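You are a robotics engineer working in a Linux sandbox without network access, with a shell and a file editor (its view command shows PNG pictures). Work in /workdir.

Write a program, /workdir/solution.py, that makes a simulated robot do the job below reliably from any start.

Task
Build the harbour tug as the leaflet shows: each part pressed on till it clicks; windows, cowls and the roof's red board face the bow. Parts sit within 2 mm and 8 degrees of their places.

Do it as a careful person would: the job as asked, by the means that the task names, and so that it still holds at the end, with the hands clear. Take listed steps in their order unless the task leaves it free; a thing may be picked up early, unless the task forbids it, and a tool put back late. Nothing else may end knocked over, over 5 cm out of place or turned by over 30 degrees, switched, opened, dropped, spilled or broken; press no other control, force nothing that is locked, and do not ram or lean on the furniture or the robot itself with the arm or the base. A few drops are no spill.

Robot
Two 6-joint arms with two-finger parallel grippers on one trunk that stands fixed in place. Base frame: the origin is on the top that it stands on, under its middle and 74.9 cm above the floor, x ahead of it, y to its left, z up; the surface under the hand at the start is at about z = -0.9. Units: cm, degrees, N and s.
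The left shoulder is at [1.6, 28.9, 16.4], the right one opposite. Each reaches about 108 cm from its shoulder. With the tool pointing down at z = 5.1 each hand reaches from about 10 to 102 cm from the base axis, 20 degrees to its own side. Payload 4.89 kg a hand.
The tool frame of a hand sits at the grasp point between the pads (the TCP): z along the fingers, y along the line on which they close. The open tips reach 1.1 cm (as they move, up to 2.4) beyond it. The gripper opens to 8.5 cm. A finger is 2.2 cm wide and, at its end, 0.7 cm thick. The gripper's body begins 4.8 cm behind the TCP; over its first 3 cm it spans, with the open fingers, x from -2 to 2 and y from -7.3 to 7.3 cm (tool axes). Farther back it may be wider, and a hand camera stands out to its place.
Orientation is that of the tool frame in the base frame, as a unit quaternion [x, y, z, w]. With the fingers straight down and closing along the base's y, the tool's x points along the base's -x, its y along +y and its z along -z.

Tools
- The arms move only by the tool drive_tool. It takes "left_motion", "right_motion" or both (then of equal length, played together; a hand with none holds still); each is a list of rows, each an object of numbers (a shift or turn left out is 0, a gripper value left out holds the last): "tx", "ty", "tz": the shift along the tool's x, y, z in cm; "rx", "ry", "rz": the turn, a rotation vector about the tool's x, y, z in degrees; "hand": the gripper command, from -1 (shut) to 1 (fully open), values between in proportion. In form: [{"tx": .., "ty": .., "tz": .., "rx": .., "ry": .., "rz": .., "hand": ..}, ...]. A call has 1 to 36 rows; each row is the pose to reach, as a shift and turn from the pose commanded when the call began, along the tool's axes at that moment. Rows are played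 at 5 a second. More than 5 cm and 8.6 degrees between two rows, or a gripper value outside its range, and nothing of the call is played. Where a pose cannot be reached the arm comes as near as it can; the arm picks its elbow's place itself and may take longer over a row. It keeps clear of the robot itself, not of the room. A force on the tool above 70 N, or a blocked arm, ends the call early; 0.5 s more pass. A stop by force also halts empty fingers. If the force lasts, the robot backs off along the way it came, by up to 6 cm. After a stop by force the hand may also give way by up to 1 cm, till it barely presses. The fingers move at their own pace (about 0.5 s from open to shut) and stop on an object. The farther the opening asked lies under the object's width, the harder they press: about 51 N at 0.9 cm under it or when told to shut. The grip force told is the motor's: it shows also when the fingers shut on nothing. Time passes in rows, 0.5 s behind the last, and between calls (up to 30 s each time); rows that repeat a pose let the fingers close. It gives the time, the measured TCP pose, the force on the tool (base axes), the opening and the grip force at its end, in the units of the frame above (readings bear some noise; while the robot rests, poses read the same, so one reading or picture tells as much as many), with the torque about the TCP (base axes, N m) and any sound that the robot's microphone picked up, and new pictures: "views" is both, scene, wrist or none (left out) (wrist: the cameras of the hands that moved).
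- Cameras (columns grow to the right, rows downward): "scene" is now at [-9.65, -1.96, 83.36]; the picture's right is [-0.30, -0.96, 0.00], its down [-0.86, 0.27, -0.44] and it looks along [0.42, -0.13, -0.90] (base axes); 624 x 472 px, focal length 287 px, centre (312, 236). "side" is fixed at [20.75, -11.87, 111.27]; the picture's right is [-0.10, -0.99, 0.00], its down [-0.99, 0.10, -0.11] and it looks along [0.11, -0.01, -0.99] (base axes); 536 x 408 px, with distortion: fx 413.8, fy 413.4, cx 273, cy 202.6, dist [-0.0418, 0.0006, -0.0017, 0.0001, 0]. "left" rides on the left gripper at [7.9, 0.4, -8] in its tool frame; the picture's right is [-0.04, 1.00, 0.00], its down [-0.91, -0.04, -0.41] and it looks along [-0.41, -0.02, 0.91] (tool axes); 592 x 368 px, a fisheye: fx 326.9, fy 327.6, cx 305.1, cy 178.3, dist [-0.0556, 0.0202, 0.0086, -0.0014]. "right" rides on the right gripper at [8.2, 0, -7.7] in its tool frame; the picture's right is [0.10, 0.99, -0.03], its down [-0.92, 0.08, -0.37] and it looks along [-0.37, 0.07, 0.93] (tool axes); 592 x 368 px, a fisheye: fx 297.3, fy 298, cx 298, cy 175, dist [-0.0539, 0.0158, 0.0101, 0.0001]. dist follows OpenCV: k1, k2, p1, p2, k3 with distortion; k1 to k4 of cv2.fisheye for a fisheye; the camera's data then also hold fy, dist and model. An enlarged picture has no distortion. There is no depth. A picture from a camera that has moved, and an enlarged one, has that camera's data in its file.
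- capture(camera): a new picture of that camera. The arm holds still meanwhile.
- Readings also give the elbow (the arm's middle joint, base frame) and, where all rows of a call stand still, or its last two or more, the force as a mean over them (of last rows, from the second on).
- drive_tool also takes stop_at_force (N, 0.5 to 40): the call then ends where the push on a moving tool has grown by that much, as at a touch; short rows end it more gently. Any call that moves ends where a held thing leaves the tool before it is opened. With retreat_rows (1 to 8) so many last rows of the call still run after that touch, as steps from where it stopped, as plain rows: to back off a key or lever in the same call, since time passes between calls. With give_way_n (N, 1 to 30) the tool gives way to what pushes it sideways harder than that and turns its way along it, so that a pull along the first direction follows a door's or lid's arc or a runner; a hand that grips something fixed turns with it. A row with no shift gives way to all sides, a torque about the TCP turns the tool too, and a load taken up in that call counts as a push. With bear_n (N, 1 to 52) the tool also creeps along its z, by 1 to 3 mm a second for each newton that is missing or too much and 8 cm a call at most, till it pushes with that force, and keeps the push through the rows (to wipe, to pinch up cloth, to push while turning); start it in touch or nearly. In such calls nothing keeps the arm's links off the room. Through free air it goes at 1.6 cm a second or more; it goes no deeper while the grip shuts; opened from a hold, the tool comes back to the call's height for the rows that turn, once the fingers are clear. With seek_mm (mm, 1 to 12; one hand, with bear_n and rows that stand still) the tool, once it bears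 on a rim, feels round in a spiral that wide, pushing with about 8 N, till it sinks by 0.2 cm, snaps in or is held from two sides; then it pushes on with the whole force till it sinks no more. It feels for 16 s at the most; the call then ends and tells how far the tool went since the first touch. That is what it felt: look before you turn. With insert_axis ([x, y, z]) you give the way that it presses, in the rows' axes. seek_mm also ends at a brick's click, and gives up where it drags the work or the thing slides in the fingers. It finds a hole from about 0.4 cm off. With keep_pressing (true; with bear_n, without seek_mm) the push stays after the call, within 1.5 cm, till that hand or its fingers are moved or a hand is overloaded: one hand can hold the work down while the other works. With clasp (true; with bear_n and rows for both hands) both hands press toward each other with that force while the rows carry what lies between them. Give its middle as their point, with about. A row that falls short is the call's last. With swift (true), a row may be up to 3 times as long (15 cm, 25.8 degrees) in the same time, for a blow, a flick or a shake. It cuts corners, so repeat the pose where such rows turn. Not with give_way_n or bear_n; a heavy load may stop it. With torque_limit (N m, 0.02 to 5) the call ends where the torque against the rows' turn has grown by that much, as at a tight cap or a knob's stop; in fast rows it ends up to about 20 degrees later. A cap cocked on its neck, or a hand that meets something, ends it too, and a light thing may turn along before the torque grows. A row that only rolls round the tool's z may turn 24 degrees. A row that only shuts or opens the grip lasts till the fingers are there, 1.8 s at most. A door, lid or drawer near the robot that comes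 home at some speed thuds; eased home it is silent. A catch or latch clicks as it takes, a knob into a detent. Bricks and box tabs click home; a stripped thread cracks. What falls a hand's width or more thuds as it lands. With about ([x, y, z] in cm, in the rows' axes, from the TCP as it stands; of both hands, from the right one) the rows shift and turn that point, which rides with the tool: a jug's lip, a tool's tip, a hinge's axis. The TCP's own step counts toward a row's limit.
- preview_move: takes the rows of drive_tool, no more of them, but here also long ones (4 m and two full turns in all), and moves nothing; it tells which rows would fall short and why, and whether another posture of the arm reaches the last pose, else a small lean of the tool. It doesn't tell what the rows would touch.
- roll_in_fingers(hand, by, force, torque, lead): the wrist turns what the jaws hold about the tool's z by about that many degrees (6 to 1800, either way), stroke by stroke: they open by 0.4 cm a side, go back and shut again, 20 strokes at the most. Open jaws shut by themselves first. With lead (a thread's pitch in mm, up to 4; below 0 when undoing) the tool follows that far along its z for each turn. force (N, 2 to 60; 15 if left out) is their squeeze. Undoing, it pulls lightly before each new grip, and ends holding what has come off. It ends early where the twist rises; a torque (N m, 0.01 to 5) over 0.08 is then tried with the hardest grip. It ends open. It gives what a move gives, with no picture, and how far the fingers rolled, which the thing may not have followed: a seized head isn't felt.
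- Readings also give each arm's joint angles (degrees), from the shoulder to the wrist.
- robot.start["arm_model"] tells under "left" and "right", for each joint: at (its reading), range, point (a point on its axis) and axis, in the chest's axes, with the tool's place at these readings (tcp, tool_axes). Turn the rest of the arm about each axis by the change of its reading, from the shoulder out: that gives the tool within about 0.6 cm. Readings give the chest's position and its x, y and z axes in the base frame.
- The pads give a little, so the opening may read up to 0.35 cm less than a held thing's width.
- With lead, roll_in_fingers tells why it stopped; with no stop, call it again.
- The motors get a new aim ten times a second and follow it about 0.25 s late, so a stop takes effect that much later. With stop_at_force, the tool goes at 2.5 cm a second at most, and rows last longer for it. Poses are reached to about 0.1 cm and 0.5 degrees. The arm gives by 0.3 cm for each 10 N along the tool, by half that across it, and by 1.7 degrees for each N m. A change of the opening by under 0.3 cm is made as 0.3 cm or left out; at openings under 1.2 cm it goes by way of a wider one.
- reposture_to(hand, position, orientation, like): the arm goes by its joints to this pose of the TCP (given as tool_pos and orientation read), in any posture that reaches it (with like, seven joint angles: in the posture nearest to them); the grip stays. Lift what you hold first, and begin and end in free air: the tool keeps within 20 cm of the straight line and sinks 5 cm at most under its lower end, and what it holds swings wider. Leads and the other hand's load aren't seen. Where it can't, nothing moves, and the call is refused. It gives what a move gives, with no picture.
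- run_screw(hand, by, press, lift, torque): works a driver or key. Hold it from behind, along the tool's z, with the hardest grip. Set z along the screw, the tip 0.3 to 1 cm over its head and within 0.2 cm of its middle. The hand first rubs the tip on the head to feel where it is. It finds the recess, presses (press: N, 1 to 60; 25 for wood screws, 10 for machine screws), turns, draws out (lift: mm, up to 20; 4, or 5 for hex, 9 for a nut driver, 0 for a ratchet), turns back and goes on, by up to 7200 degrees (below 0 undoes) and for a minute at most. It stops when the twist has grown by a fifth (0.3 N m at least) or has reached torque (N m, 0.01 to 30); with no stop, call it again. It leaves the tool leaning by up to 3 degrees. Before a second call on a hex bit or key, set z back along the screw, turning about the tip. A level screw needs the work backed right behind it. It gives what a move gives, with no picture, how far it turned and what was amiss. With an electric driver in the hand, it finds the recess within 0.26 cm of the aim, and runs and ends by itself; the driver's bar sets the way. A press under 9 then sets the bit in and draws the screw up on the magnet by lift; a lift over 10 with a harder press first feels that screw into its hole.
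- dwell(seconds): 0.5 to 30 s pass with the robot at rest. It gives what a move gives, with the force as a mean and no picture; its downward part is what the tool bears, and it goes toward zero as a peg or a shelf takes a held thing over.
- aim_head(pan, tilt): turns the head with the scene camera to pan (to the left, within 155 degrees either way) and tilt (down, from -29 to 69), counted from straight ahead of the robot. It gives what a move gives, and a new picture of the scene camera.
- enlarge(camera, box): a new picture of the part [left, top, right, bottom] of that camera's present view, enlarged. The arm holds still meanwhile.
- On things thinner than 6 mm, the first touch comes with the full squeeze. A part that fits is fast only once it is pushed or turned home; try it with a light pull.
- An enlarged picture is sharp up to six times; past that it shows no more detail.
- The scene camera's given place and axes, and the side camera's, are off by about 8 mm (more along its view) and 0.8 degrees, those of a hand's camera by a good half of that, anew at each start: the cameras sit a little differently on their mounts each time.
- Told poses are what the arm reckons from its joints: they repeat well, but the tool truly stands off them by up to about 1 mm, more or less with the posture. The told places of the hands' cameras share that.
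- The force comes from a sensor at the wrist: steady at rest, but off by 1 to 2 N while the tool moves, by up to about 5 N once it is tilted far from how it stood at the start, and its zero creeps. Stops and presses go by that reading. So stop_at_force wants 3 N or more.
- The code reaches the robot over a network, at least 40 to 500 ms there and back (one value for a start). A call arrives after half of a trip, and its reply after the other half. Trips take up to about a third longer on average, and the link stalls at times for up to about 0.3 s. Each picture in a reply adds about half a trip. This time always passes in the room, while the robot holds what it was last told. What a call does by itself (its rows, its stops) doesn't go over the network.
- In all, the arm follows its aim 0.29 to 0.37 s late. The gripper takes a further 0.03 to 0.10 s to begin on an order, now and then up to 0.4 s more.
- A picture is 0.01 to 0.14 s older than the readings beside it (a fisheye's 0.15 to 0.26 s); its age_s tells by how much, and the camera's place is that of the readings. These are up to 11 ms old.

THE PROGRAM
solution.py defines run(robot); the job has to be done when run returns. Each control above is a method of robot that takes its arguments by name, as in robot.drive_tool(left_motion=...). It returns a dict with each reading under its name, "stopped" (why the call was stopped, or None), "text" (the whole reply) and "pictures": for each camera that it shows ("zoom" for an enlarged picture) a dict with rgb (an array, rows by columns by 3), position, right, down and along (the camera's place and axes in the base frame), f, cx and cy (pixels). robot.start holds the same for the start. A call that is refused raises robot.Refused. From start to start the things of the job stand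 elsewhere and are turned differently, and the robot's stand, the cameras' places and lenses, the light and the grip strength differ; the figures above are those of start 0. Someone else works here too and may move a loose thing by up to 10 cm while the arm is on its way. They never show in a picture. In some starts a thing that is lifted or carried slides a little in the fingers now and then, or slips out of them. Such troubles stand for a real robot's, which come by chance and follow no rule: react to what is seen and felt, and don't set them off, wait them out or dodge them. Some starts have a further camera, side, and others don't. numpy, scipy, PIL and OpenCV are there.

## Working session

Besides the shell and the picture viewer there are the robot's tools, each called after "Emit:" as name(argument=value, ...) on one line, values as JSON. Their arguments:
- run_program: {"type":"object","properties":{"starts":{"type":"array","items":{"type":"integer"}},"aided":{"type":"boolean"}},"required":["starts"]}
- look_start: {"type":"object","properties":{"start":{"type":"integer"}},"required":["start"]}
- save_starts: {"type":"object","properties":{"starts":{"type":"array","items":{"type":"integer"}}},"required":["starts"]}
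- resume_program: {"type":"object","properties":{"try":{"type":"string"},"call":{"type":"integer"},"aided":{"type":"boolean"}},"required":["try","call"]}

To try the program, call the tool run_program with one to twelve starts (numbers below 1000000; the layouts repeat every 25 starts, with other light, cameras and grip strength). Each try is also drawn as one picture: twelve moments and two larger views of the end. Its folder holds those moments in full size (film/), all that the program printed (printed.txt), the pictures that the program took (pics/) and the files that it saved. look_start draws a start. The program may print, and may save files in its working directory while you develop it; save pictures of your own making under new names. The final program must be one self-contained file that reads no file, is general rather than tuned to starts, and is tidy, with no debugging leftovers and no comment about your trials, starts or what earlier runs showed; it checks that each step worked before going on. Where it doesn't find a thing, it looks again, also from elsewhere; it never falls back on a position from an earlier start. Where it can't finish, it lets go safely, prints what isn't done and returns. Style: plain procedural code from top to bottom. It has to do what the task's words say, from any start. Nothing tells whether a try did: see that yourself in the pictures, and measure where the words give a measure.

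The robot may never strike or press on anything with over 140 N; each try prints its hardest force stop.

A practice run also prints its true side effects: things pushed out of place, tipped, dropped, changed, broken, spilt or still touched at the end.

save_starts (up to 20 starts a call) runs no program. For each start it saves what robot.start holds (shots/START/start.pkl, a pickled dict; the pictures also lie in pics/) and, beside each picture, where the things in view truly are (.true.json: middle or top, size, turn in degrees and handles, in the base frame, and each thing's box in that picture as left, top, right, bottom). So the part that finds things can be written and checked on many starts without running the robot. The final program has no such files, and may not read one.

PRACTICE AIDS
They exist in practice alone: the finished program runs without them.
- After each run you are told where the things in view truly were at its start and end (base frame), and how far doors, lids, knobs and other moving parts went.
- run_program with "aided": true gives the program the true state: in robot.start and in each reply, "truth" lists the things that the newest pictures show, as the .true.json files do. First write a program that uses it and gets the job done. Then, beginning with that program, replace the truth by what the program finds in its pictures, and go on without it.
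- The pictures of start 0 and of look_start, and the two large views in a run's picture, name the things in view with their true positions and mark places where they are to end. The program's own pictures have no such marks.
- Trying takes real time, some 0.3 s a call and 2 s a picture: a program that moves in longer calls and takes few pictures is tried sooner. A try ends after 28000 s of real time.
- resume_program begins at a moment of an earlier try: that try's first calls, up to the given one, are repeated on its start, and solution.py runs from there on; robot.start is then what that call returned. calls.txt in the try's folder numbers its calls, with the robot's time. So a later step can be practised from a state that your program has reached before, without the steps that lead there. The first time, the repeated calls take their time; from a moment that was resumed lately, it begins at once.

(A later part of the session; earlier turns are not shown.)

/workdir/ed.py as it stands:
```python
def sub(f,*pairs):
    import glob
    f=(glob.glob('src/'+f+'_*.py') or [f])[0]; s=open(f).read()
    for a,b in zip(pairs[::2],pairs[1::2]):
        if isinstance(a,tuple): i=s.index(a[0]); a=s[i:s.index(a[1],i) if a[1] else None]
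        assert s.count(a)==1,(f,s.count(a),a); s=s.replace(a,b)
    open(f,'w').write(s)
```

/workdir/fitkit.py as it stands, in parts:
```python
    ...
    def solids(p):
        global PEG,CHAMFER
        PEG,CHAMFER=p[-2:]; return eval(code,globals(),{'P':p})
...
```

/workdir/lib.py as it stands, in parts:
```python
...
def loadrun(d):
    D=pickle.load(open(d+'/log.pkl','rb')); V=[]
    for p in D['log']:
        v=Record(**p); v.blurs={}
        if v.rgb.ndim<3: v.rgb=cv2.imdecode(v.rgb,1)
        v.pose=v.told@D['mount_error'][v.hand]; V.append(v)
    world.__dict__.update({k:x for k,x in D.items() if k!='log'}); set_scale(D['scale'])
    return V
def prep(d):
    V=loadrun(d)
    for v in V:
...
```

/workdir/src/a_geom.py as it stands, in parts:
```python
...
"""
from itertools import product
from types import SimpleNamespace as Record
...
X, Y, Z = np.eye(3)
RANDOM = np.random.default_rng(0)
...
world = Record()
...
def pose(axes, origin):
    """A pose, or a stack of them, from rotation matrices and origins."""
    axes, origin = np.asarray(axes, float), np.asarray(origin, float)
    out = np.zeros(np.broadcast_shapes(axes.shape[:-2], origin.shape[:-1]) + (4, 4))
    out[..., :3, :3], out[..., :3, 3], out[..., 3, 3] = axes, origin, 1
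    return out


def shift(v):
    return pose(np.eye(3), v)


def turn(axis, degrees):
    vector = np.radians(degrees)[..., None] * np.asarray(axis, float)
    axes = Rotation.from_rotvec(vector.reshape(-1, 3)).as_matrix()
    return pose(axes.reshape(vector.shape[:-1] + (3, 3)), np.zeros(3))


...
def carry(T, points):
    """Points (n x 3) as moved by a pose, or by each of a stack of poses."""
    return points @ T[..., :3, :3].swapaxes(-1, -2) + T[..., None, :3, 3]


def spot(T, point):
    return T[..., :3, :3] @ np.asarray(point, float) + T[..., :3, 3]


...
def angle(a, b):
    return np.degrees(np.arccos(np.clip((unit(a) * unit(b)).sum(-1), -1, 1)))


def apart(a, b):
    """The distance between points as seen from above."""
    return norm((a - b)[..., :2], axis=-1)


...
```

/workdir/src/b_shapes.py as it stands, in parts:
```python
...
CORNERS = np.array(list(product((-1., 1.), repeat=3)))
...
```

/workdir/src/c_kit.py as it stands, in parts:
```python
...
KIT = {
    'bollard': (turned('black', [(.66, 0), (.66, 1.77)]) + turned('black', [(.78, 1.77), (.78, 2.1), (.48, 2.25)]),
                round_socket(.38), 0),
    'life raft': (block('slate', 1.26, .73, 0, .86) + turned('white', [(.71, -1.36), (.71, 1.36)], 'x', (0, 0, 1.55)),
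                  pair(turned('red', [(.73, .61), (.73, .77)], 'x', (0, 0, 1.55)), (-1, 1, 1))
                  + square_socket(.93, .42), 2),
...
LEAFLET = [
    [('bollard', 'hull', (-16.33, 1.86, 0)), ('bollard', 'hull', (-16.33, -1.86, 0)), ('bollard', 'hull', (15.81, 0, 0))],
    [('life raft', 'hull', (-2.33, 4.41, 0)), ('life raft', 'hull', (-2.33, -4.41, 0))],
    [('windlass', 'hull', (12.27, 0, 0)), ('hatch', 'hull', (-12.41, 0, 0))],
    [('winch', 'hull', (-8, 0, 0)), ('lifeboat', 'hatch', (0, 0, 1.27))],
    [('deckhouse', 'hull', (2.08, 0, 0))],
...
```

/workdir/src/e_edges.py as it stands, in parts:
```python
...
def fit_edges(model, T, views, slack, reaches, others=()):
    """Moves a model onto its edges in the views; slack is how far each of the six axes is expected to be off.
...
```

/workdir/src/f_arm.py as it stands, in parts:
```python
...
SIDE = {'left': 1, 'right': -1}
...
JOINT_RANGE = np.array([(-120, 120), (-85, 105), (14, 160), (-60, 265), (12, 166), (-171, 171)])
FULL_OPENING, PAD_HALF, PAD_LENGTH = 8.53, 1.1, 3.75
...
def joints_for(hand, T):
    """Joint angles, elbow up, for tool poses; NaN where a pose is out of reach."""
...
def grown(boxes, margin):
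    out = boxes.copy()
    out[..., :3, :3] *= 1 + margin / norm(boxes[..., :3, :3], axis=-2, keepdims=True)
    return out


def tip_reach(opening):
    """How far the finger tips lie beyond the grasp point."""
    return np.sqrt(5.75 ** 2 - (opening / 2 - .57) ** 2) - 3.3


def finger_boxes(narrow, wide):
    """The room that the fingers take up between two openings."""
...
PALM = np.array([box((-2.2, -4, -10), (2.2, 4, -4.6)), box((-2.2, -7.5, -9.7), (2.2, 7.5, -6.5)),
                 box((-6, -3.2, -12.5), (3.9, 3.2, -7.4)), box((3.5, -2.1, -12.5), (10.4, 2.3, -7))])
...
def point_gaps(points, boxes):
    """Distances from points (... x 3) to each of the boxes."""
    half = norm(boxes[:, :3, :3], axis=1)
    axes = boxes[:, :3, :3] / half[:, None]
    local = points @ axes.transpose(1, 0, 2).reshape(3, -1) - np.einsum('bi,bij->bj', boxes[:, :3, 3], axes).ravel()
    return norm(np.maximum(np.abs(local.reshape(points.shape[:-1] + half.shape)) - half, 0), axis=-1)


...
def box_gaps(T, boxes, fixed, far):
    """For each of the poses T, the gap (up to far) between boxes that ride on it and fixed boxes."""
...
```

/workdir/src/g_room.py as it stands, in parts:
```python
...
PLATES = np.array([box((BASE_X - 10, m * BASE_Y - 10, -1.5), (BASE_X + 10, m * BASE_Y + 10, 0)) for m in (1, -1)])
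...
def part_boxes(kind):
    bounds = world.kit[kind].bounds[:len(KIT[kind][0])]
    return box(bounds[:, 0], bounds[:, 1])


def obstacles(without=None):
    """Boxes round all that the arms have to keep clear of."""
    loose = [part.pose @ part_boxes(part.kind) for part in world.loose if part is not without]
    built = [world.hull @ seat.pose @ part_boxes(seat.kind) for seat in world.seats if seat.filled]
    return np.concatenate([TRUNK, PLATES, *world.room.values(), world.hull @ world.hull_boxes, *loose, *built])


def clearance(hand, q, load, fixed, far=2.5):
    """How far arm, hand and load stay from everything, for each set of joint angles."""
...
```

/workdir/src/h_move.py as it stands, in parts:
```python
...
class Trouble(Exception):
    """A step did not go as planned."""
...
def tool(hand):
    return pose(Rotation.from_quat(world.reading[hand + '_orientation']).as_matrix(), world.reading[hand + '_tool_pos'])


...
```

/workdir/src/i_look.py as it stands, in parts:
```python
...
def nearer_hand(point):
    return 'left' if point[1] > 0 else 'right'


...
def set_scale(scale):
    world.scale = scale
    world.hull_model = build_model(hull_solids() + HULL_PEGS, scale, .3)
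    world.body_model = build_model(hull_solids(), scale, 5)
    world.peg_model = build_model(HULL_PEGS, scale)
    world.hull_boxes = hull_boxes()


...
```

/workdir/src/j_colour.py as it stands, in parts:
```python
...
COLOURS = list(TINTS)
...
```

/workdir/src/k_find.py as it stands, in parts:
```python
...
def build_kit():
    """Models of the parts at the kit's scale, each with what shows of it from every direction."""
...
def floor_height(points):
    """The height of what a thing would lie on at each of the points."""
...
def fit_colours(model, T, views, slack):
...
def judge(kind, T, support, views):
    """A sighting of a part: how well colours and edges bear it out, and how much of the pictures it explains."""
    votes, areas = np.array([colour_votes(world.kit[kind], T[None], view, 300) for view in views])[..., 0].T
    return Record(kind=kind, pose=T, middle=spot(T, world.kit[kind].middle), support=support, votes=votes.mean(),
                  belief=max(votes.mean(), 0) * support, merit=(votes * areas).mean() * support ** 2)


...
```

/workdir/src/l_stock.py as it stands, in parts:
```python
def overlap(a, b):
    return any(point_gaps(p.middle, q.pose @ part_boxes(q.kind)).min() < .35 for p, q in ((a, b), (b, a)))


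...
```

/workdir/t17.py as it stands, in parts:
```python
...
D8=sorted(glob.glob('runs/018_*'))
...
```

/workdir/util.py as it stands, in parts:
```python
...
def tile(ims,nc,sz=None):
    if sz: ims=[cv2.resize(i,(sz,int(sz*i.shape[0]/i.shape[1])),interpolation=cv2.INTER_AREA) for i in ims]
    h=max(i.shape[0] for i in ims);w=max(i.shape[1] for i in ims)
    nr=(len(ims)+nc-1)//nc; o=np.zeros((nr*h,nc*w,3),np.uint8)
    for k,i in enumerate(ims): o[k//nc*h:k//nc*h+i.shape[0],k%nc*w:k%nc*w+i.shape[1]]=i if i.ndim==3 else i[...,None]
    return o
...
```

```bash
cd /workdir && export OMP_NUM_THREADS=1; cat >> ed.py <<'E'
def ed(*pairs):
    import glob
    S={f:open(f).read() for f in glob.glob('src/*.py')}
    for a,b in zip(pairs[::2],pairs[1::2]):
        k=a[0] if isinstance(a,tuple) else a; F=[f for f in S for _ in range(S[f].count(k))]
        assert len(F)==1,(F,a); s=S[F[0]]; i=s.index(k)
        j=i+len(k) if k is a else s.index(a[1],i) if a[1] else len(s)
        S[F[0]]=s[:i]+b+s[j:]
    for f in S: open(f,'w').write(S[f])
E
python - <<'E' && { (python t17.py 'range(0,8,2)' & python t17.py 'range(1,8,2)'; wait) | grep -v '^wh'; rm -f pics/a.png; python t18.py; }
from ed import ed
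ed("[(r, -.005), (r, .05)]","[(r, -.012), (r, .05)]","hx, hy, -.005, .05","hx, hy, -.012, .05",
"    alike[COLOURS.index('hole')] = .65 + .35 * alike[COLOURS.index('hole')]\n","","'hole': (.08, -.08, -1.15, .22, .27), ","",
"[COLOURS.index(colour) for colour, _ in model.solids]","[COLOURS.index(solids[0][0] if colour == 'hole' else colour) for colour, _ in model.solids]",
"""        starts.append(judge(kind, fit_colours(model, T, views, slack), 1, views))
    starts.sort(key=lambda start: -start.merit)
    return [judge(kind, *fit_edges(model, start.pose, views, np.maximum(slack, .04), (.35, .18)), views) for start in starts[:6]]
""","""        merit[angle(poses[:, 2, :3], T[2, :3]) < 30] *= .85
        T, support = fit_edges(model, fit_colours(model, T, views, slack), views, np.maximum(slack, .04), (.35,))
        if support > .45:
            sightings.append(judge(kind, *fit_edges(model, T, views, np.maximum(slack, .04), (.18,)), views))
    return sightings
""","model, starts = world.kit[kind], []","model, sightings = world.kit[kind], []","""    while len(starts) < count and merit.max() > least:
""","""    for _ in range(count):
        if merit.max() <= least:
            break
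""","views, free, 12)","views, free, 8)","level, 8 if is_close else 3","level, 7 if is_close else 3")
E
```

```text
    0 24 []
    1 39 [(13, 'lost', 'cowl'), (29, 'lost', 'green light')]
    2 38 [(23, 'lost', 'bollard')]
    3 27 []
    5 19 [(4, 'lost', 'beacon')]
    4 24 [(8, 'lost', 'cowl')]
    6 26 []
    7 41 []
bollard     23 votes [0.48 0.67] sup [0.75 0.81] err [0.1  0.09 0.12] tilt [86, 86, 86, 87, 87, 87, 88, 88]
life raft   16 votes [0.55 0.68] sup [0.77 0.83] err [0.11 0.14 0.14] tilt [88, 90, 90, 90, 90, 90, 90, 90]
windlass    8 votes [0.6  0.76] sup [0.65 0.81] err [0.08 0.09 0.19] tilt [101, 101, 102, 102, 102, 102, 103, 125]
hatch       9 votes [0.63 0.77] sup [0.8 0.9] err [0.08 0.09 0.13] tilt [0, 0, 0, 0, 0, 0, 0, 0, 0]
winch       8 votes [0.48 0.56] sup [0.65 0.75] err [0.1  0.12 0.1 ] tilt [0, 0, 0, 0, 0, 0, 0, 13]
lifeboat    8 votes [0.75 0.84] sup [0.86 0.88] err [0.09 0.14 0.23] tilt [0, 1, 1, 1, 2, 2, 21, 24]
deckhouse   8 votes [0.71 0.82] sup [0.77 0.83] err [0.08 0.07 0.06] tilt [0, 0, 0, 0, 0, 0, 0, 0]
cowl        15 votes [0.57 0.68] sup [0.72 0.84] err [0 0 0] tilt [69, 88, 90, 90, 90, 90, 91, 91]
red light   8 votes [0.7  0.87] sup [0.84 0.88] err [0 0 0] tilt [88, 88, 88, 88, 88, 89, 89, 89]
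green light 7 votes [0.63 0.83] sup [0.86 0.89] err [0 0 0] tilt [88, 88, 88, 89, 89, 89, 89]
wheelhouse  8 votes [0.7  0.73] sup [0.77 0.82] err [0.07 0.06 0.1 ] tilt [0, 0, 0, 0, 0, 0, 0, 0]
smokestack  8 votes [0.58 0.89] sup [0.84 0.88] err [0.27 0.13 0.14] tilt [89, 89, 89, 90, 90, 90, 90, 90]
roof        9 votes [0.85 0.88] sup [0.77 0.8 ] err [0.13 0.11 0.14] tilt [0, 0, 0, 0, 0, 0, 1, 11, 12]
crown       8 votes [0.66 0.77] sup [0.91 0.94] err [0.11 0.08 0.06] tilt [0, 0, 0, 0, 0, 0, 1, 24]
beacon      7 votes [0.6  0.64] sup [0.73 0.82] err [0.12 0.14 0.08] tilt [88, 88, 88, 89, 89, 89, 91]
mast        13 votes [0.77 0.95] sup [0.68 0.83] err [0.12 0.05 0.09] tilt [84, 92, 92, 92, 92, 92, 92, 92, 92, 92, 92, 96, 96]
```

```bash
cd /workdir && export OMP_NUM_THREADS=1; python - <<'E' && { (python t17.py '[2]' & python t17.py '[5]'; wait) | grep -v '^wh'; rm -f pics/a.png; python t18.py | grep -E 'bollard|beacon'; }
from ed import ed
ed("if .3 < best.support < .75:","if best.votes > .3 and best.support < .75:")
E
```

```text
    5 18 [(4, 'false', 'bollard', 'beacon', 58, 59), (4, 'lost', 'beacon')]
    2 43 []
bollard     24 votes [0.51 0.68] sup [0.73 0.81] err [0.1  0.14 0.12] tilt [86, 86, 86, 87, 87, 87, 87, 88]
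beacon      7 votes [0.6  0.64] sup [0.73 0.82] err [0.12 0.14 0.08] tilt [88, 88, 88, 89, 89, 89, 91]
```

View /workdir/pics/a.png

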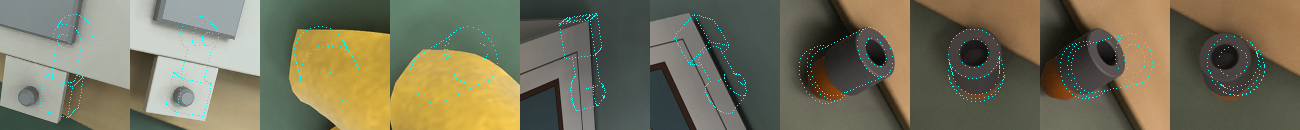

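```bash
cd /workdir && export OMP_NUM_THREADS=1; python - <<'E' && { (python t17.py 'range(0,8,2)' & python t17.py 'range(1,8,2)'; wait) | grep -v '^wh'; rm -f pics/a.png; python t18.py | cut -c1-60,80-; }
from ed import ed
ed("support ** 2)","support ** 3)","'slate': (-.035, .03, -.36, .025, .26)","'slate': (-.035, .03, -.45, .025, .3)")
E
```

```text
    0 23 []
    1 49 [(13, 'lost', 'cowl'), (29, 'lost', 'green light')]
    2 55 []
    3 31 []
    5 23 []
    4 33 [(8, 'lost', 'cowl')]
    6 31 []
    7 50 []
bollard     24 votes [0.49 0.65] sup [0.74 0.81] err [0.1  0 86, 86, 87, 87, 87, 87, 88]
life raft   16 votes [0.56 0.67] sup [0.76 0.83] err [0.11 0 89, 90, 90, 90, 90, 90, 91]
windlass    8 votes [0.62 0.75] sup [0.66 0.81] err [0.08 0. 101, 101, 102, 102, 102, 103, 125]
hatch       9 votes [0.65 0.76] sup [0.84 0.9 ] err [0.08 0., 0, 0, 0, 0, 0, 0, 0]
winch       8 votes [0.46 0.55] sup [0.65 0.75] err [0.1  0., 0, 0, 0, 0, 0, 13]
lifeboat    8 votes [0.74 0.83] sup [0.86 0.89] err [0.09 0., 1, 1, 1, 2, 21, 24]
deckhouse   8 votes [0.71 0.84] sup [0.77 0.83] err [0.08 0., 0, 0, 0, 0, 0, 0]
cowl        15 votes [0.59 0.67] sup [0.73 0.84] err [0 0 0]90, 90, 90, 90, 91]
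red light   8 votes [0.69 0.88] sup [0.84 0.88] err [0 0 0] 8, 88, 89, 89, 89]
green light 7 votes [0.66 0.83] sup [0.86 0.9 ] err [0 0 0] 9, 89, 89, 90]
wheelhouse  8 votes [0.7  0.71] sup [0.78 0.82] err [0.07 0., 0, 0, 0, 0, 0, 0]
smokestack  8 votes [0.55 0.9 ] sup [0.84 0.87] err [0.27 0.89, 90, 90, 90, 90, 90, 90]
roof        9 votes [0.84 0.89] sup [0.77 0.81] err [0.13 0., 0, 0, 0, 1, 1, 11, 12]
crown       8 votes [0.7  0.78] sup [0.92 0.95] err [0.11 0., 0, 0, 0, 0, 0, 23]
beacon      8 votes [0.51 0.67] sup [0.72 0.83] err [0.12 0.88, 89, 89, 89, 89, 91, 136]
mast        13 votes [0.77 0.94] sup [0.68 0.83] err [0.12 0 92, 92, 92, 92, 92, 92, 92, 92, 92, 92, 96, 96]
```

```bash
cd /workdir && export OMP_NUM_THREADS=1; cat > src/m_grasp.py <<'E'
# ---------------------------------------------------------------- choosing grasps
# A grasp is the tool's pose in the part's frame.

LOOSE_HEIGHT, HOVER, RELEASE_PLAY = .2, 4.5, .6


def grip_faces(model, count, axis):
    """Per width at which the jaws can close along an axis, the points at which they touch the part."""
    faces = {}
    for number in np.argsort(-model.bounds[:count, 1, axis]):
        low, high = model.bounds[number]
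        lines = [[b] if k == axis else np.linspace(a, b, 2 * int(min((b - a) / .16, 12)) + 3) for k, (a, b) in enumerate(zip(low, high))]
        points, planes = np.array(list(product(*lines))), np.split(model.planes, model.first_plane[1:])[number]
        points = points[(points @ planes[:, :3].T + planes[:, 3]).max(1) < .008]
        if model.solids[number][0] != 'peg' and len(points) > 2 and .55 < high[axis] < 3.3 and norm(np.ptp(points, axis=0)) > .1:
            width = next((w for w in faces if w - 2 * high[axis] < .12), 2 * high[axis])
            faces[width] = np.vstack([faces.get(width, points[:0]), points])
    return faces


def list_grasps(kind):
    """All grasps that hold a part well, with their widths, their costs, and how far they reach over the part."""
    model, found = world.kit[kind], []
    for axis in (1, 0) if KIT[kind][2] else (1,):
        for (width, contact), pitch in product(grip_faces(model, len(KIT[kind][0]), axis).items(), np.arange(0, 360, 7.5)):
            frame = turn(Z, 90 * (1 - axis)) @ turn(Y, pitch)
            (u, _, v), (su, sy, sv) = carry(inv(frame), contact).T, carry(inv(frame), model.skin).T
            sides = (u.max() + u.min()) / 2 + np.linspace(-1, 1, 15) * (np.ptp(u) / 2 + .8)
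            tips = np.arange(v.min() + .3, v.max() + 1.6, .08)
            aside, behind = np.abs(u - sides[:, None]), tips[:, None] - v
            hold = 0
            for margin in (.45, .05, .22):
                across, along = aside < PAD_HALF - margin, (behind > margin) & (behind < PAD_LENGTH - 1)
                n, mu, mv, square = ((across * w) @ along.T for w in (1., u, v, u * u + v * v))
                mu, mv, square = np.array([mu, mv, square]) / np.maximum(n, 1)
                hold += (n > 1) * (.3 + np.sqrt(np.clip(square - mu * mu - mv * mv, 0, .5))) / 3
            aside, behind, wide = np.abs(su - sides[:, None]), tips[:, None] - sv, np.abs(sy) > width / 2 + .03
            blocked = sum(np.float32((aside < a) & which) @ np.float32(behind > b).T for a, b, which in
                          ((PAD_HALF + .12, -.12, wide), (2.3, PAD_LENGTH - .4, wide), (2.6, 6.6, True), (11, 9, True)))
            i, j = np.nonzero((n > 2) & (blocked == 0))
            G = frame @ shift(np.c_[sides[i], 0 * i, tips[j] - tip_reach(width)])
            lever = apart(carry(frame, np.c_[mu[i, j], 0 * i, mv[i, j]]), 0)
            cost = -3 * hold[i, j] + .3 * lever + .25 * np.abs(mu[i, j] - sides[i]) + .03 * width + .03 * (tips[j] - v.min())
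            found += [(G @ turn(Z, flip), 0 * cost + width, cost, tips[j] - sv.min()) for flip in (0, 180)]
    return Record(**dict(zip(('pose', 'width', 'cost', 'depth'), map(np.concatenate, zip(*found)))))


def like_poses(kind, T):
    """The poses in which a part looks and fits just as it does in this one."""
    symmetry = KIT[kind][2]
    if symmetry:
        return T @ turn(Z, np.arange(0, 360, 360 / symmetry))
    rolls = np.arange(0, 360, 15) if abs(T[2, 2]) > .85 else np.array([0, -10, 10, -22, 22])
    return T @ turn(Z, np.degrees(np.arctan2(T[2, 1], T[2, 0])) + rolls)


def tip_drop(up, width):
    """How far the lowest corner of the fingers lies under the grasp point; up is given in the tool's axes."""
    return PAD_HALF * np.abs(up[..., 0]) + (width / 2 + .78) * np.abs(up[..., 1]) - tip_reach(width) * up[..., 2]


def lean_costs(kind, places, floors):
    """For each place and each grasp, the cost of the hand's lean; endless where it would go through the floor."""
    grasps = world.grasps[kind]
    up = np.einsum('vi,nij->vnj', np.float32(places[:, 2]), np.float32(grasps.pose))
    clear = (up[..., 3] - tip_drop(up, np.float32(grasps.width)) > np.reshape(floors, (-1, 1)) + .07) & (up[..., 2] < -.15)
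    clear &= up[..., 3] + 10.4 * up[..., 0] - 7 * up[..., 2] > world.board[2, 3]
    return np.where(clear, 2 * np.square(1 + up[..., 2]) + .8 * np.abs(up[..., 0]) + 2 * np.abs(up[..., 1]), np.inf)


def stance_costs(hand, kind, places, chosen, play, fixed):
    """The cost of holding a part at each place with the grasp chosen for it, coming from above and drawing back along the tool."""
    grasps = world.grasps[kind]
    T, widths, back = places @ grasps.pose[chosen], grasps.width[chosen], np.minimum(grasps.depth[chosen], HOVER) + .7
    q = joints_for(hand, T)
    limits = np.minimum(q - JOINT_RANGE[:, 0], JOINT_RANGE[:, 1] - q).min(1)
    costs = np.nan_to_num(np.maximum(1 - limits / 15, 0) + ((q[:, 4] - 90) / 75) ** 4 + np.maximum(1 - q[:, 2] / 50, 0), nan=np.inf)
    ways = [T] + [way for share in (.3, 1) for way in (shift(share * HOVER * Z) @ T, T @ shift(-share * back[:, None] * Z))]
    for width, way in product(np.unique(widths), ways):
        k = np.flatnonzero((widths == width) & np.isfinite(costs))
        if len(k):
            along = joints_for(hand, way[k])
            load = np.concatenate([finger_boxes(width, width + play), grown(PALM, .4)])
            gaps = clearance(hand, along, load, fixed, .3)
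            own = box_gaps(inv(places[k]) @ way[k], finger_boxes(width + play, width + play), part_boxes(kind), .1)
            free = (gaps > .06) & (own > .05) & (np.abs(along - q[k]).max(1) < 30)
            costs[k] += np.where(free, .6 * (.3 - gaps), np.inf)
    return costs


def best_stances(hand, kind, places, costs, play, fixed, count):
    """Tries a choice of the cheaper pairs of place and grasp. Gives, per grasp, the least cost and the place for it."""
    place, grasp = np.nonzero(np.isfinite(costs))
    rank = np.argsort(np.argsort(costs[place, grasp]))
    k = np.argsort((rank + 30) * RANDOM.random(len(rank)))[:count]
    tried = np.full_like(costs, np.inf)
    if len(k):
        tried[place[k], grasp[k]] = costs[place[k], grasp[k]] + stance_costs(hand, kind, places[place[k]], grasp[k], play, fixed)
    return tried.min(0), tried.argmin(0)


def plan_transfer(part, targets, floors, without, target_costs=0, hands=tuple(SIDE)):
    """The best way to take a loose part to one of the target poses in one grasp, if there is any."""
    kind, grasps, fixed = part.kind, world.grasps[part.kind], obstacles(without)
    sources = like_poses(kind, part.pose)[:1 if KIT[kind][2] else None]
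    taking = lean_costs(kind, sources, carry(part.pose, world.kit[kind].corners)[:, 2].min())
    putting = lean_costs(kind, targets, floors) + np.float32(np.reshape(target_costs, (-1, 1)))
    least = putting.min(0)
    taking += grasps.cost + least
    putting -= np.where(np.isfinite(least), least, 0)
    for play, count in ((1.2, 400), (.55, 3000)):
        plans = []
        for hand in hands:
            costs, source = best_stances(hand, kind, sources, taking, play, fixed, count)
            costs, target = best_stances(hand, kind, targets, putting + costs, RELEASE_PLAY, fixed, count)
            k = costs.argmin()
            if np.isfinite(costs[k]):
                plans.append(Record(hand=hand, source=sources[source[k]], target=targets[target[k]], play=play, grasp=grasps.pose[k],
                                    width=grasps.width[k], depth=grasps.depth[k], cost=costs[k] + .3 * (hand != nearer_hand(part.middle))))
        if plans:
            return min(plans, key=lambda plan: plan.cost)
    return None


def plan_fitting(part, seat, without):
    home = world.hull @ seat.pose
    return plan_transfer(part, shift(LOOSE_HEIGHT * Z) @ like_poses(part.kind, home), home[2, 3], without)


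def free_spots(kind, near, without):
    """Level places with room around them, the best first."""
    spots = carry(world.bench, np.array(list(product(range(-16, 20, 2), range(-40, 41, 2), [0.]))))
    ring = carry(turn(Z, np.arange(0, 360, 45)), (world.kit[kind].radius + 1) * X[None])
    floors = floor_height((spots + ring).reshape(-1, 3)).reshape(8, -1)
    spots[:, 2] = floors[0]
    fixed = obstacles(without)
    fixed = fixed[(carry(fixed, CORNERS)[..., 2].max(1) > carry(world.board, CORNERS)[:, 2].max() + .05)]
    room = point_gaps(spots + .5 * Z, np.concatenate([fixed, PLATES])).min(1) - world.kit[kind].radius
    merit = np.where((np.ptp(floors, axis=0) < .01) & (room > 1), np.minimum(room, 7) - .05 * apart(spots, near), -np.inf)
    best = []
    while len(best) < 3 and np.isfinite(merit.max()):
        best.append(spots[merit.argmax()])
        merit[apart(spots, best[-1]) < 12] = -np.inf
    return best


def resting_places(kind, point):
    """Poses in which a part can be laid down at a point, with the cost of taking it from there to its seat."""
    model = world.kit[kind]
    onward = (lean_costs(kind, model.rests, 0) + lean_costs(kind, shift([LOOSE_HEIGHT * Z]), 0) + world.grasps[kind].cost).min(1)
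    onward = np.minimum(onward, 3 + angle(model.rests[:, 2, :3], Z) / 30) + .6 * spot(model.rests, model.middle)[:, 2]
    good = np.argsort(onward)[:5]
    places = shift(point) @ turn(Z, np.arange(0, 360, 45))[:, None] @ model.rests[good]
    return places.reshape(-1, 4, 4), np.tile(onward[good], 8)


def plan_detour(part, seat):
    """A way to lay a part down elsewhere, so that it can be grasped anew."""
    for point in free_spots(part.kind, part.middle, part):
        places, costs = resting_places(part.kind, point)
        plan = plan_transfer(part, places, point[2], part, costs)
        if plan:
            return plan
    raise Trouble(f'there is no way to grasp the {part.kind}')


def list_seats():
    """The leaflet's places in the hull's frame, in the order of building."""
    seats, bases = [], {'hull': None}
    for kind, base, offset in sum(LEAFLET, []):
        under = bases[base].pose if bases[base] else np.eye(4)
        seats.append(Record(kind=kind, pose=under @ shift(np.multiply(offset, world.scale)), filled=False))
        bases[kind] = seats[-1]
    return seats


E
python - <<'E'
from ed import ed
ed("[('beacon', 'roof', (1.47, 0, 1.06)), ('mast', 'roof', (-1.47, 0, 1.06))]","[('mast', 'roof', (-1.47, 0, 1.06)), ('beacon', 'roof', (1.47, 0, 1.06))]",
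"loose = [part.pose @ part_boxes(part.kind) for part","loose = [grown(part.pose @ part_boxes(part.kind), .1) for part")
E
cat > t20.py <<'E'
from t17 import *
for di in eval(sys.argv[1]):
    loadrun(D8[di]); build_kit(); t=time.time(); world.grasps={k:list_grasps(k) for k in KIT}
    if len(sys.argv)>2: print(time.time()-t,{k:(len(g.cost),np.unique(g.width).round(2).tolist()) for k,g in world.grasps.items()})
    world.seats=list_seats(); world.loose=[]
    for f in pickle.load(open(f'/tmp/ins{di}.pkl','rb'))[0]:
        if not any(overlap(f,p) for p in world.loose): world.loose.append(f)
    out=[]; t=time.time()
    for s in world.seats:
        C=[p for p in world.loose if p.kind==s.kind]
        if C:
            p=min(C,key=lambda p:apart(p.middle,spot(world.hull,s.pose[:3,3]))); pl=plan_fitting(p,s,p); tag=''
            if not pl:
                try: pl=plan_detour(p,s); tag='DETOUR(%d>%d)'%(angle(p.pose[:3,2],Z),angle(pl.target[:3,2],Z))
                except Trouble: tag='FAIL'
            if pl:
                a,b=pl.source@pl.grasp,pl.target@pl.grasp
                tag+='%s %d/%d%s c%.1f%s'%(pl.hand[0],angle(a[:3,2],-Z),angle(b[:3,2],-Z),'v' if b[2,0]<-.1 else '',pl.cost,'!'*(pl.play<1))
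            out.append(s.kind[:5]+':'+tag); world.loose=[x for x in world.loose if x is not p]
        s.filled=True
    print(di,round(time.time()-t),' | '.join(out),flush=True)
E
python t20.py '[0]' v
```

```text
1.7848758697509766 {'bollard': (33708, [1.27, 1.51]), 'life raft': (113866, [1.41, 2.43, 2.63]), 'windlass': (122076, [1.89, 3.28]), 'hatch': (132528, [2.99, 4.88]), 'winch': (136216, [1.54, 2.63, 4.32]), 'lifeboat': (15592, [1.25, 3.2]), 'deckhouse': (49702, [5.27]), 'cowl': (95266, [1.2]), 'red light': (38672, [1.33]), 'green light': (38672, [1.33]), 'wheelhouse': (158920, [4.13]), 'smokestack': (46696, [2.82]), 'roof': (136480, [4.9]), 'crown': (32984, [3.03]), 'beacon': (33256, [1.35]), 'mast': (110362, [1.2, 3.4])}
0 10 bolla:FAIL | bolla:FAIL | bolla:FAIL | life :DETOUR(90>89)r 14/15v c-0.0 | life :l 37/52 c1.2! | windl:DETOUR(103>104)r 28/29v c-0.2 | hatch:r 0/0 c-2.2 | winch:l 0/0 c-2.7 | lifeb:FAIL | deckh:l 0/0 c-2.7 | cowl:FAIL | cowl:l 53/37v c1.2 | red l:FAIL | green:FAIL | wheel:r 0/0 c-2.7 | smoke:l 37/52 c0.0 | roof:l 6/7v c0.1 | crown:l 0/0 c-1.1 | mast:DETOUR(92>93)l 12/11 c-0.2 | beaco:FAIL
```

```bash
cd /workdir && export OMP_NUM_THREADS=1; cat > t21.py <<'E'
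from t17 import *
loadrun(D8[0]); build_kit(); world.seats=list_seats(); world.loose=[]
for f in pickle.load(open(f'/tmp/ins0.pkl','rb'))[0]:
    c=carry(f.pose,world.kit[f.kind].corners); print(f.kind,(c[:,2]-floor_height(c)).min().round(2),floor_height(c).max().round(2),end='; ')
print()
for di in range(8):
    loadrun(D8[di]); build_kit(); R=[]
    for f in pickle.load(open(f'/tmp/ins{di}.pkl','rb'))[0]:
        c=carry(f.pose,world.kit[f.kind].corners); R.append(((c[:,2]-floor_height(c)).min(),floor_height(c).max()>world.board[2,3]))
    R=np.array(R); print(di,round(world.scale,3),[(np.median(R[R[:,1]==k,0]).round(2),R[R[:,1]==k,0].std().round(2)) for k in(0,1)])
E
python t21.py | sed 's/np.float64//g'
```

```text
roof -0.47 -0.5; windlass -0.45 -0.5; beacon -0.4 -0.5; green light -0.34 0.4; red light -0.41 -0.5; wheelhouse -0.41 0.4; bollard -0.52 0.4; life raft -0.41 -0.5; hatch -0.48 0.4; deckhouse -0.4 0.4; cowl -0.41 0.4; crown -0.42 0.4; lifeboat -0.63 0.4; smokestack -0.39 0.4; cowl -0.41 0.4; winch -0.41 0.4; bollard -0.39 -0.5; life raft -0.42 -0.5; bollard -0.38 -0.5; mast -0.4 -0.5; 
0 0.965 [((-0.41), (0.03)), ((-0.41), (0.07))]
1 0.986 [((-0.87), (0.06)), ((-0.9), (0.05))]
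2 0.974 [((0.82), (0.35)), ((0.73), (0.03))]
3 0.993 [((-0.34), (0.04)), ((-0.35), (0.04))]
4 0.953 [((0.78), (0.04)), ((0.73), (0.07))]
5 0.974 [((-0.43), (0.01)), ((-0.53), (0.06))]
6 0.955 [((0.41), (0.42)), ((0.39), (0.03))]
7 1.002 [((-0.6), (0.26)), ((-0.65), (0.07))]
```

```bash
cd /workdir && export OMP_NUM_THREADS=1; python - <<'E' && { (python t17.py 'range(0,8,2)' & python t17.py 'range(1,8,2)'; wait) | grep -v '^wh'; python t21.py | tail -8 | sed 's/np.float64//g'; python t20.py 'range(0,8,2)' & python t20.py 'range(1,8,2)'; wait; }
from ed import *
sub('lib.py',"set_scale(D['scale'])\n","""set_scale(D['scale'])
    if '018_' in d:
        dz=shift((world.hull[2,3]-world.bench[2,3])*Z); world.bench=dz@world.bench; world.board=dz@world.board; world.room={k:dz@b for k,b in world.room.items()}
""")
sub('t20.py',"t=time.time(); world.grasps={k:list_grasps(k) for k in KIT}","grasps_for.cache_clear()")
s=open('src/m_grasp.py').read().replace("world.grasps[kind]","grasps_for(kind)").replace("world.grasps[part.kind]","grasps_for(part.kind)"); open('src/m_grasp.py','w').write(s)
ed("def list_grasps(kind):","@lru_cache(maxsize=1)\ndef grasps_for(kind):","from itertools import product","from functools import lru_cache\nfrom itertools import product",
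("    for number in np.argsort(-model.bounds[:count, 1, axis]):","            width = next("),'''    for number in np.argsort(-model.bounds[:count, 1, axis]):
        (colour, corners), planes = model.solids[number], np.split(model.planes, model.first_plane[1:])[number]
        corners = corners[corners[:, axis] > corners[:, axis].max() - .005]
        low, high = corners.min(0), corners.max(0)
        points = np.array(list(product(*(np.linspace(a, b, int(min((b - a) / .07, 24)) + 1) for a, b in zip(low, high)))))
        points = points[(points @ planes[:, :3].T + planes[:, 3]).max(1) < .008]
        if colour != 'peg' and np.ptp(points, axis=0).max() > .3 and .55 < high[axis] < 3.3:
''',"np.abs(sy) > width / 2 + .03","np.abs(sy) > width / 2 + .045")
E
```

```text
    0 23 []
    1 50 [(13, 'lost', 'cowl'), (29, 'lost', 'green light')]
    2 44 []
    3 33 []
    4 32 [(8, 'lost', 'cowl')]
    5 23 []
    6 31 []
    7 49 []
0 0.965 [((0.02), (0.03)), ((0.02), (0.07))]
1 0.986 [((0.03), (0.06)), ((-0.0), (0.05))]
2 0.974 [((0.09), (0.35)), ((-0.0), (0.03))]
3 0.993 [((0.0), (0.04)), ((-0.0), (0.04))]
4 0.953 [((0.08), (0.04)), ((0.02), (0.07))]
5 0.974 [((0.06), (0.01)), ((-0.03), (0.05))]
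6 0.955 [((0.0), (0.42)), ((-0.02), (0.03))]
7 1.002 [((0.09), (0.25)), ((0.03), (0.07))]
1 7 bolla:l 34/52v c1.1 | bolla:DETOUR(86>179)l 55/37v c10.6 | bolla:r 11/75 c1.6 | life :r 38/52v c1.9 | life :r 39/52 c0.1 | windl:r 26/75 c2.1 | hatch:r 0/0 c-2.3 | winch:l 0/0 c-2.8 | lifeb:l 7/7v c-1.7 | deckh:l 0/0 c-2.8 | cowl:l 37/52 c0.4 | red l:r 52/37v c1.3 | green:r 21/67 c2.4 | wheel:r 37/37 c-1.4 | smoke:FAIL | roof:r 14/15v c-0.4 | crown:l 0/0 c-1.4 | mast:l 25/67 c3.0 | beaco:r 13/75 c1.3
0 8 bolla:l 26/60v c1.2 | bolla:FAIL | bolla:r 33/52 c1.0 | life :DETOUR(90>89)r 7/7v c-1.2 | life :l 37/52 c1.2 | windl:r 58/45v c1.7 | hatch:r 0/0 c-2.4 | winch:l 0/0 c-2.8 | lifeb:l 2/0 c-1.5 | deckh:l 0/0 c-2.8 | cowl:FAIL | cowl:l 52/37v c0.5 | red l:r 50/37v c0.8 | green:r 36/52v c1.0 | wheel:r 0/0 c-2.8 | smoke:l 37/52 c-0.7 | roof:l 6/7v c-1.1 | crown:l 0/0 c-1.4 | mast:DETOUR(92>93)l 12/11 c-0.8 | beaco:r 14/75 c1.4!
3 8 bolla:l 28/60 c0.9 | bolla:DETOUR(88>179)l 46/45v c11.0 | bolla:r 19/67 c0.9 | life :DETOUR(90>89)l 14/15v c-0.3 | life :r 38/52 c0.0 | windl:r 42/60v c1.0 | hatch:l 0/0 c-1.8 | winch:r 0/0 c-2.8 | lifeb:l 24/0 c-1.3 | deckh:l 0/0 c-2.8 | cowl:FAIL | cowl:l 53/37v c0.5 | red l:r 13/74 c1.0 | green:DETOUR(88>179)r 39/52 c10.9 | wheel:r 0/0 c-2.8 | smoke:l 37/52 c-0.8 | roof:l 5/7v c-1.7 | crown:DETOUR(0>0)l 22/22v c0.1! | mast:l 24/59 c1.5 | beaco:r 13/74 c1.4
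2 10 bolla:l 26/60 c0.8 | bolla:FAIL | bolla:r 49/37v c0.9 | life :DETOUR(90>89)l 7/7v c-1.3 | life :r 45/45v c0.2 | windl:FAIL | hatch:r 0/0 c-2.3 | winch:l 0/0 c-2.8 | lifeb:l 8/7v c-1.7 | deckh:r 0/0 c-2.8 | cowl:l 53/37v c0.5 | cowl:l 53/37v c0.5 | red l:l 36/52 c1.0 | wheel:r 0/0 c-2.8 | smoke:DETOUR(90>179)l 37/52 c9.5 | roof:r 0/0 c-1.9 | crown:l 0/0 c-0.7 | mast:DETOUR(92>93)l 19/19v c-0.9 | beaco:r 14/75 c2.1
5 7 bolla:l 49/37v c1.3 | bolla:l 35/52v c2.0 | bolla:FAIL | life :l 45/44v c0.4 | life :r 45/44v c0.1 | windl:r 49/52 c0.7 | hatch:r 0/0 c-2.3 | winch:l 13/0 c-2.3 | lifeb:l 52/52 c0.2 | deckh:l 0/0 c-2.8 | cowl:l 52/37v c0.5 | cowl:l 53/37v c0.6 | red l:r 43/45v c0.9 | green:r 36/52v c1.0 | wheel:r 0/0 c-2.5 | smoke:l 38/52v c2.0 | roof:r 0/0 c-2.2 | crown:l 0/0 c-1.5 | mast:l 32/59 c1.0 | beaco:DETOUR(136>179)r 1/45 c9.1
4 7 bolla:l 49/37v c1.4 | bolla:r 35/52v c1.1 | bolla:r 42/45v c1.1 | life :r 38/52 c0.7 | life :l 45/44v c0.0 | windl:DETOUR(101>104)r 3/0 c-1.6 | hatch:r 0/0 c-2.3 | winch:l 0/0 c-2.8 | lifeb:l 1/0 c-1.7 | deckh:r 0/0 c-2.8 | cowl:r 30/60 c2.4 | cowl:l 38/52 c0.4 | red l:r 14/74 c1.7 | green:l 52/37v c0.9 | wheel:r 7/7v c-1.7 | smoke:l 45/45v c0.8 | roof:r 0/0 c-2.2 | crown:l 0/0 c-1.4 | mast:l 55/37v c0.6 | beaco:DETOUR(89>179)r 53/37v c10.4
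7 9 bolla:l 49/37v c0.6 | bolla:FAIL | bolla:r 26/60 c0.8 | life :DETOUR(89>89)l 0/0 c-1.7 | life :DETOUR(90>89)r 14/15v c-1.0 | windl:DETOUR(102>104)r 2/0 c-1.6 | hatch:r 0/0 c-2.3 | winch:l 0/0 c-2.6 | lifeb:l 1/0 c-2.1 | deckh:l 0/0 c-2.8 | cowl:l 38/52 c0.3 | cowl:DETOUR(69>90)l 27/6 c0.0 | red l:r 44/44v c1.0 | green:DETOUR(88>179)r 31/60 c10.5 | wheel:l 14/15v c-1.3 | smoke:l 37/52 c-0.9 | roof:r 22/22v c2.0 | crown:l 0/0 c-1.4 | mast:l 44/52v c1.0 | beaco:DETOUR(89>89)r 7/11 c2.1
6 10 bolla:l 50/37v c1.2 | bolla:l 35/52 c1.1 | bolla:r 27/60v c1.3 | life :DETOUR(90>89)r 0/0 c-1.6 | life :l 45/45v c1.0 | windl:DETOUR(102>104)r 10/8 c-1.1 | hatch:r 0/0 c-2.3 | winch:l 0/0 c-2.8 | lifeb:l 33/14v c-0.9 | deckh:r 0/0 c-2.8 | cowl:DETOUR(91>90)l 1/0 c-1.4 | cowl:l 53/37v c0.7 | red l:DETOUR(88>179)r 38/52 c10.5 | green:r 51/37v c1.0 | wheel:r 0/0 c-2.6 | smoke:FAIL | roof:r 22/22v c0.2 | crown:l 11/22v c-0.5 | mast:FAIL | beaco:r 16/75 c1.5
```

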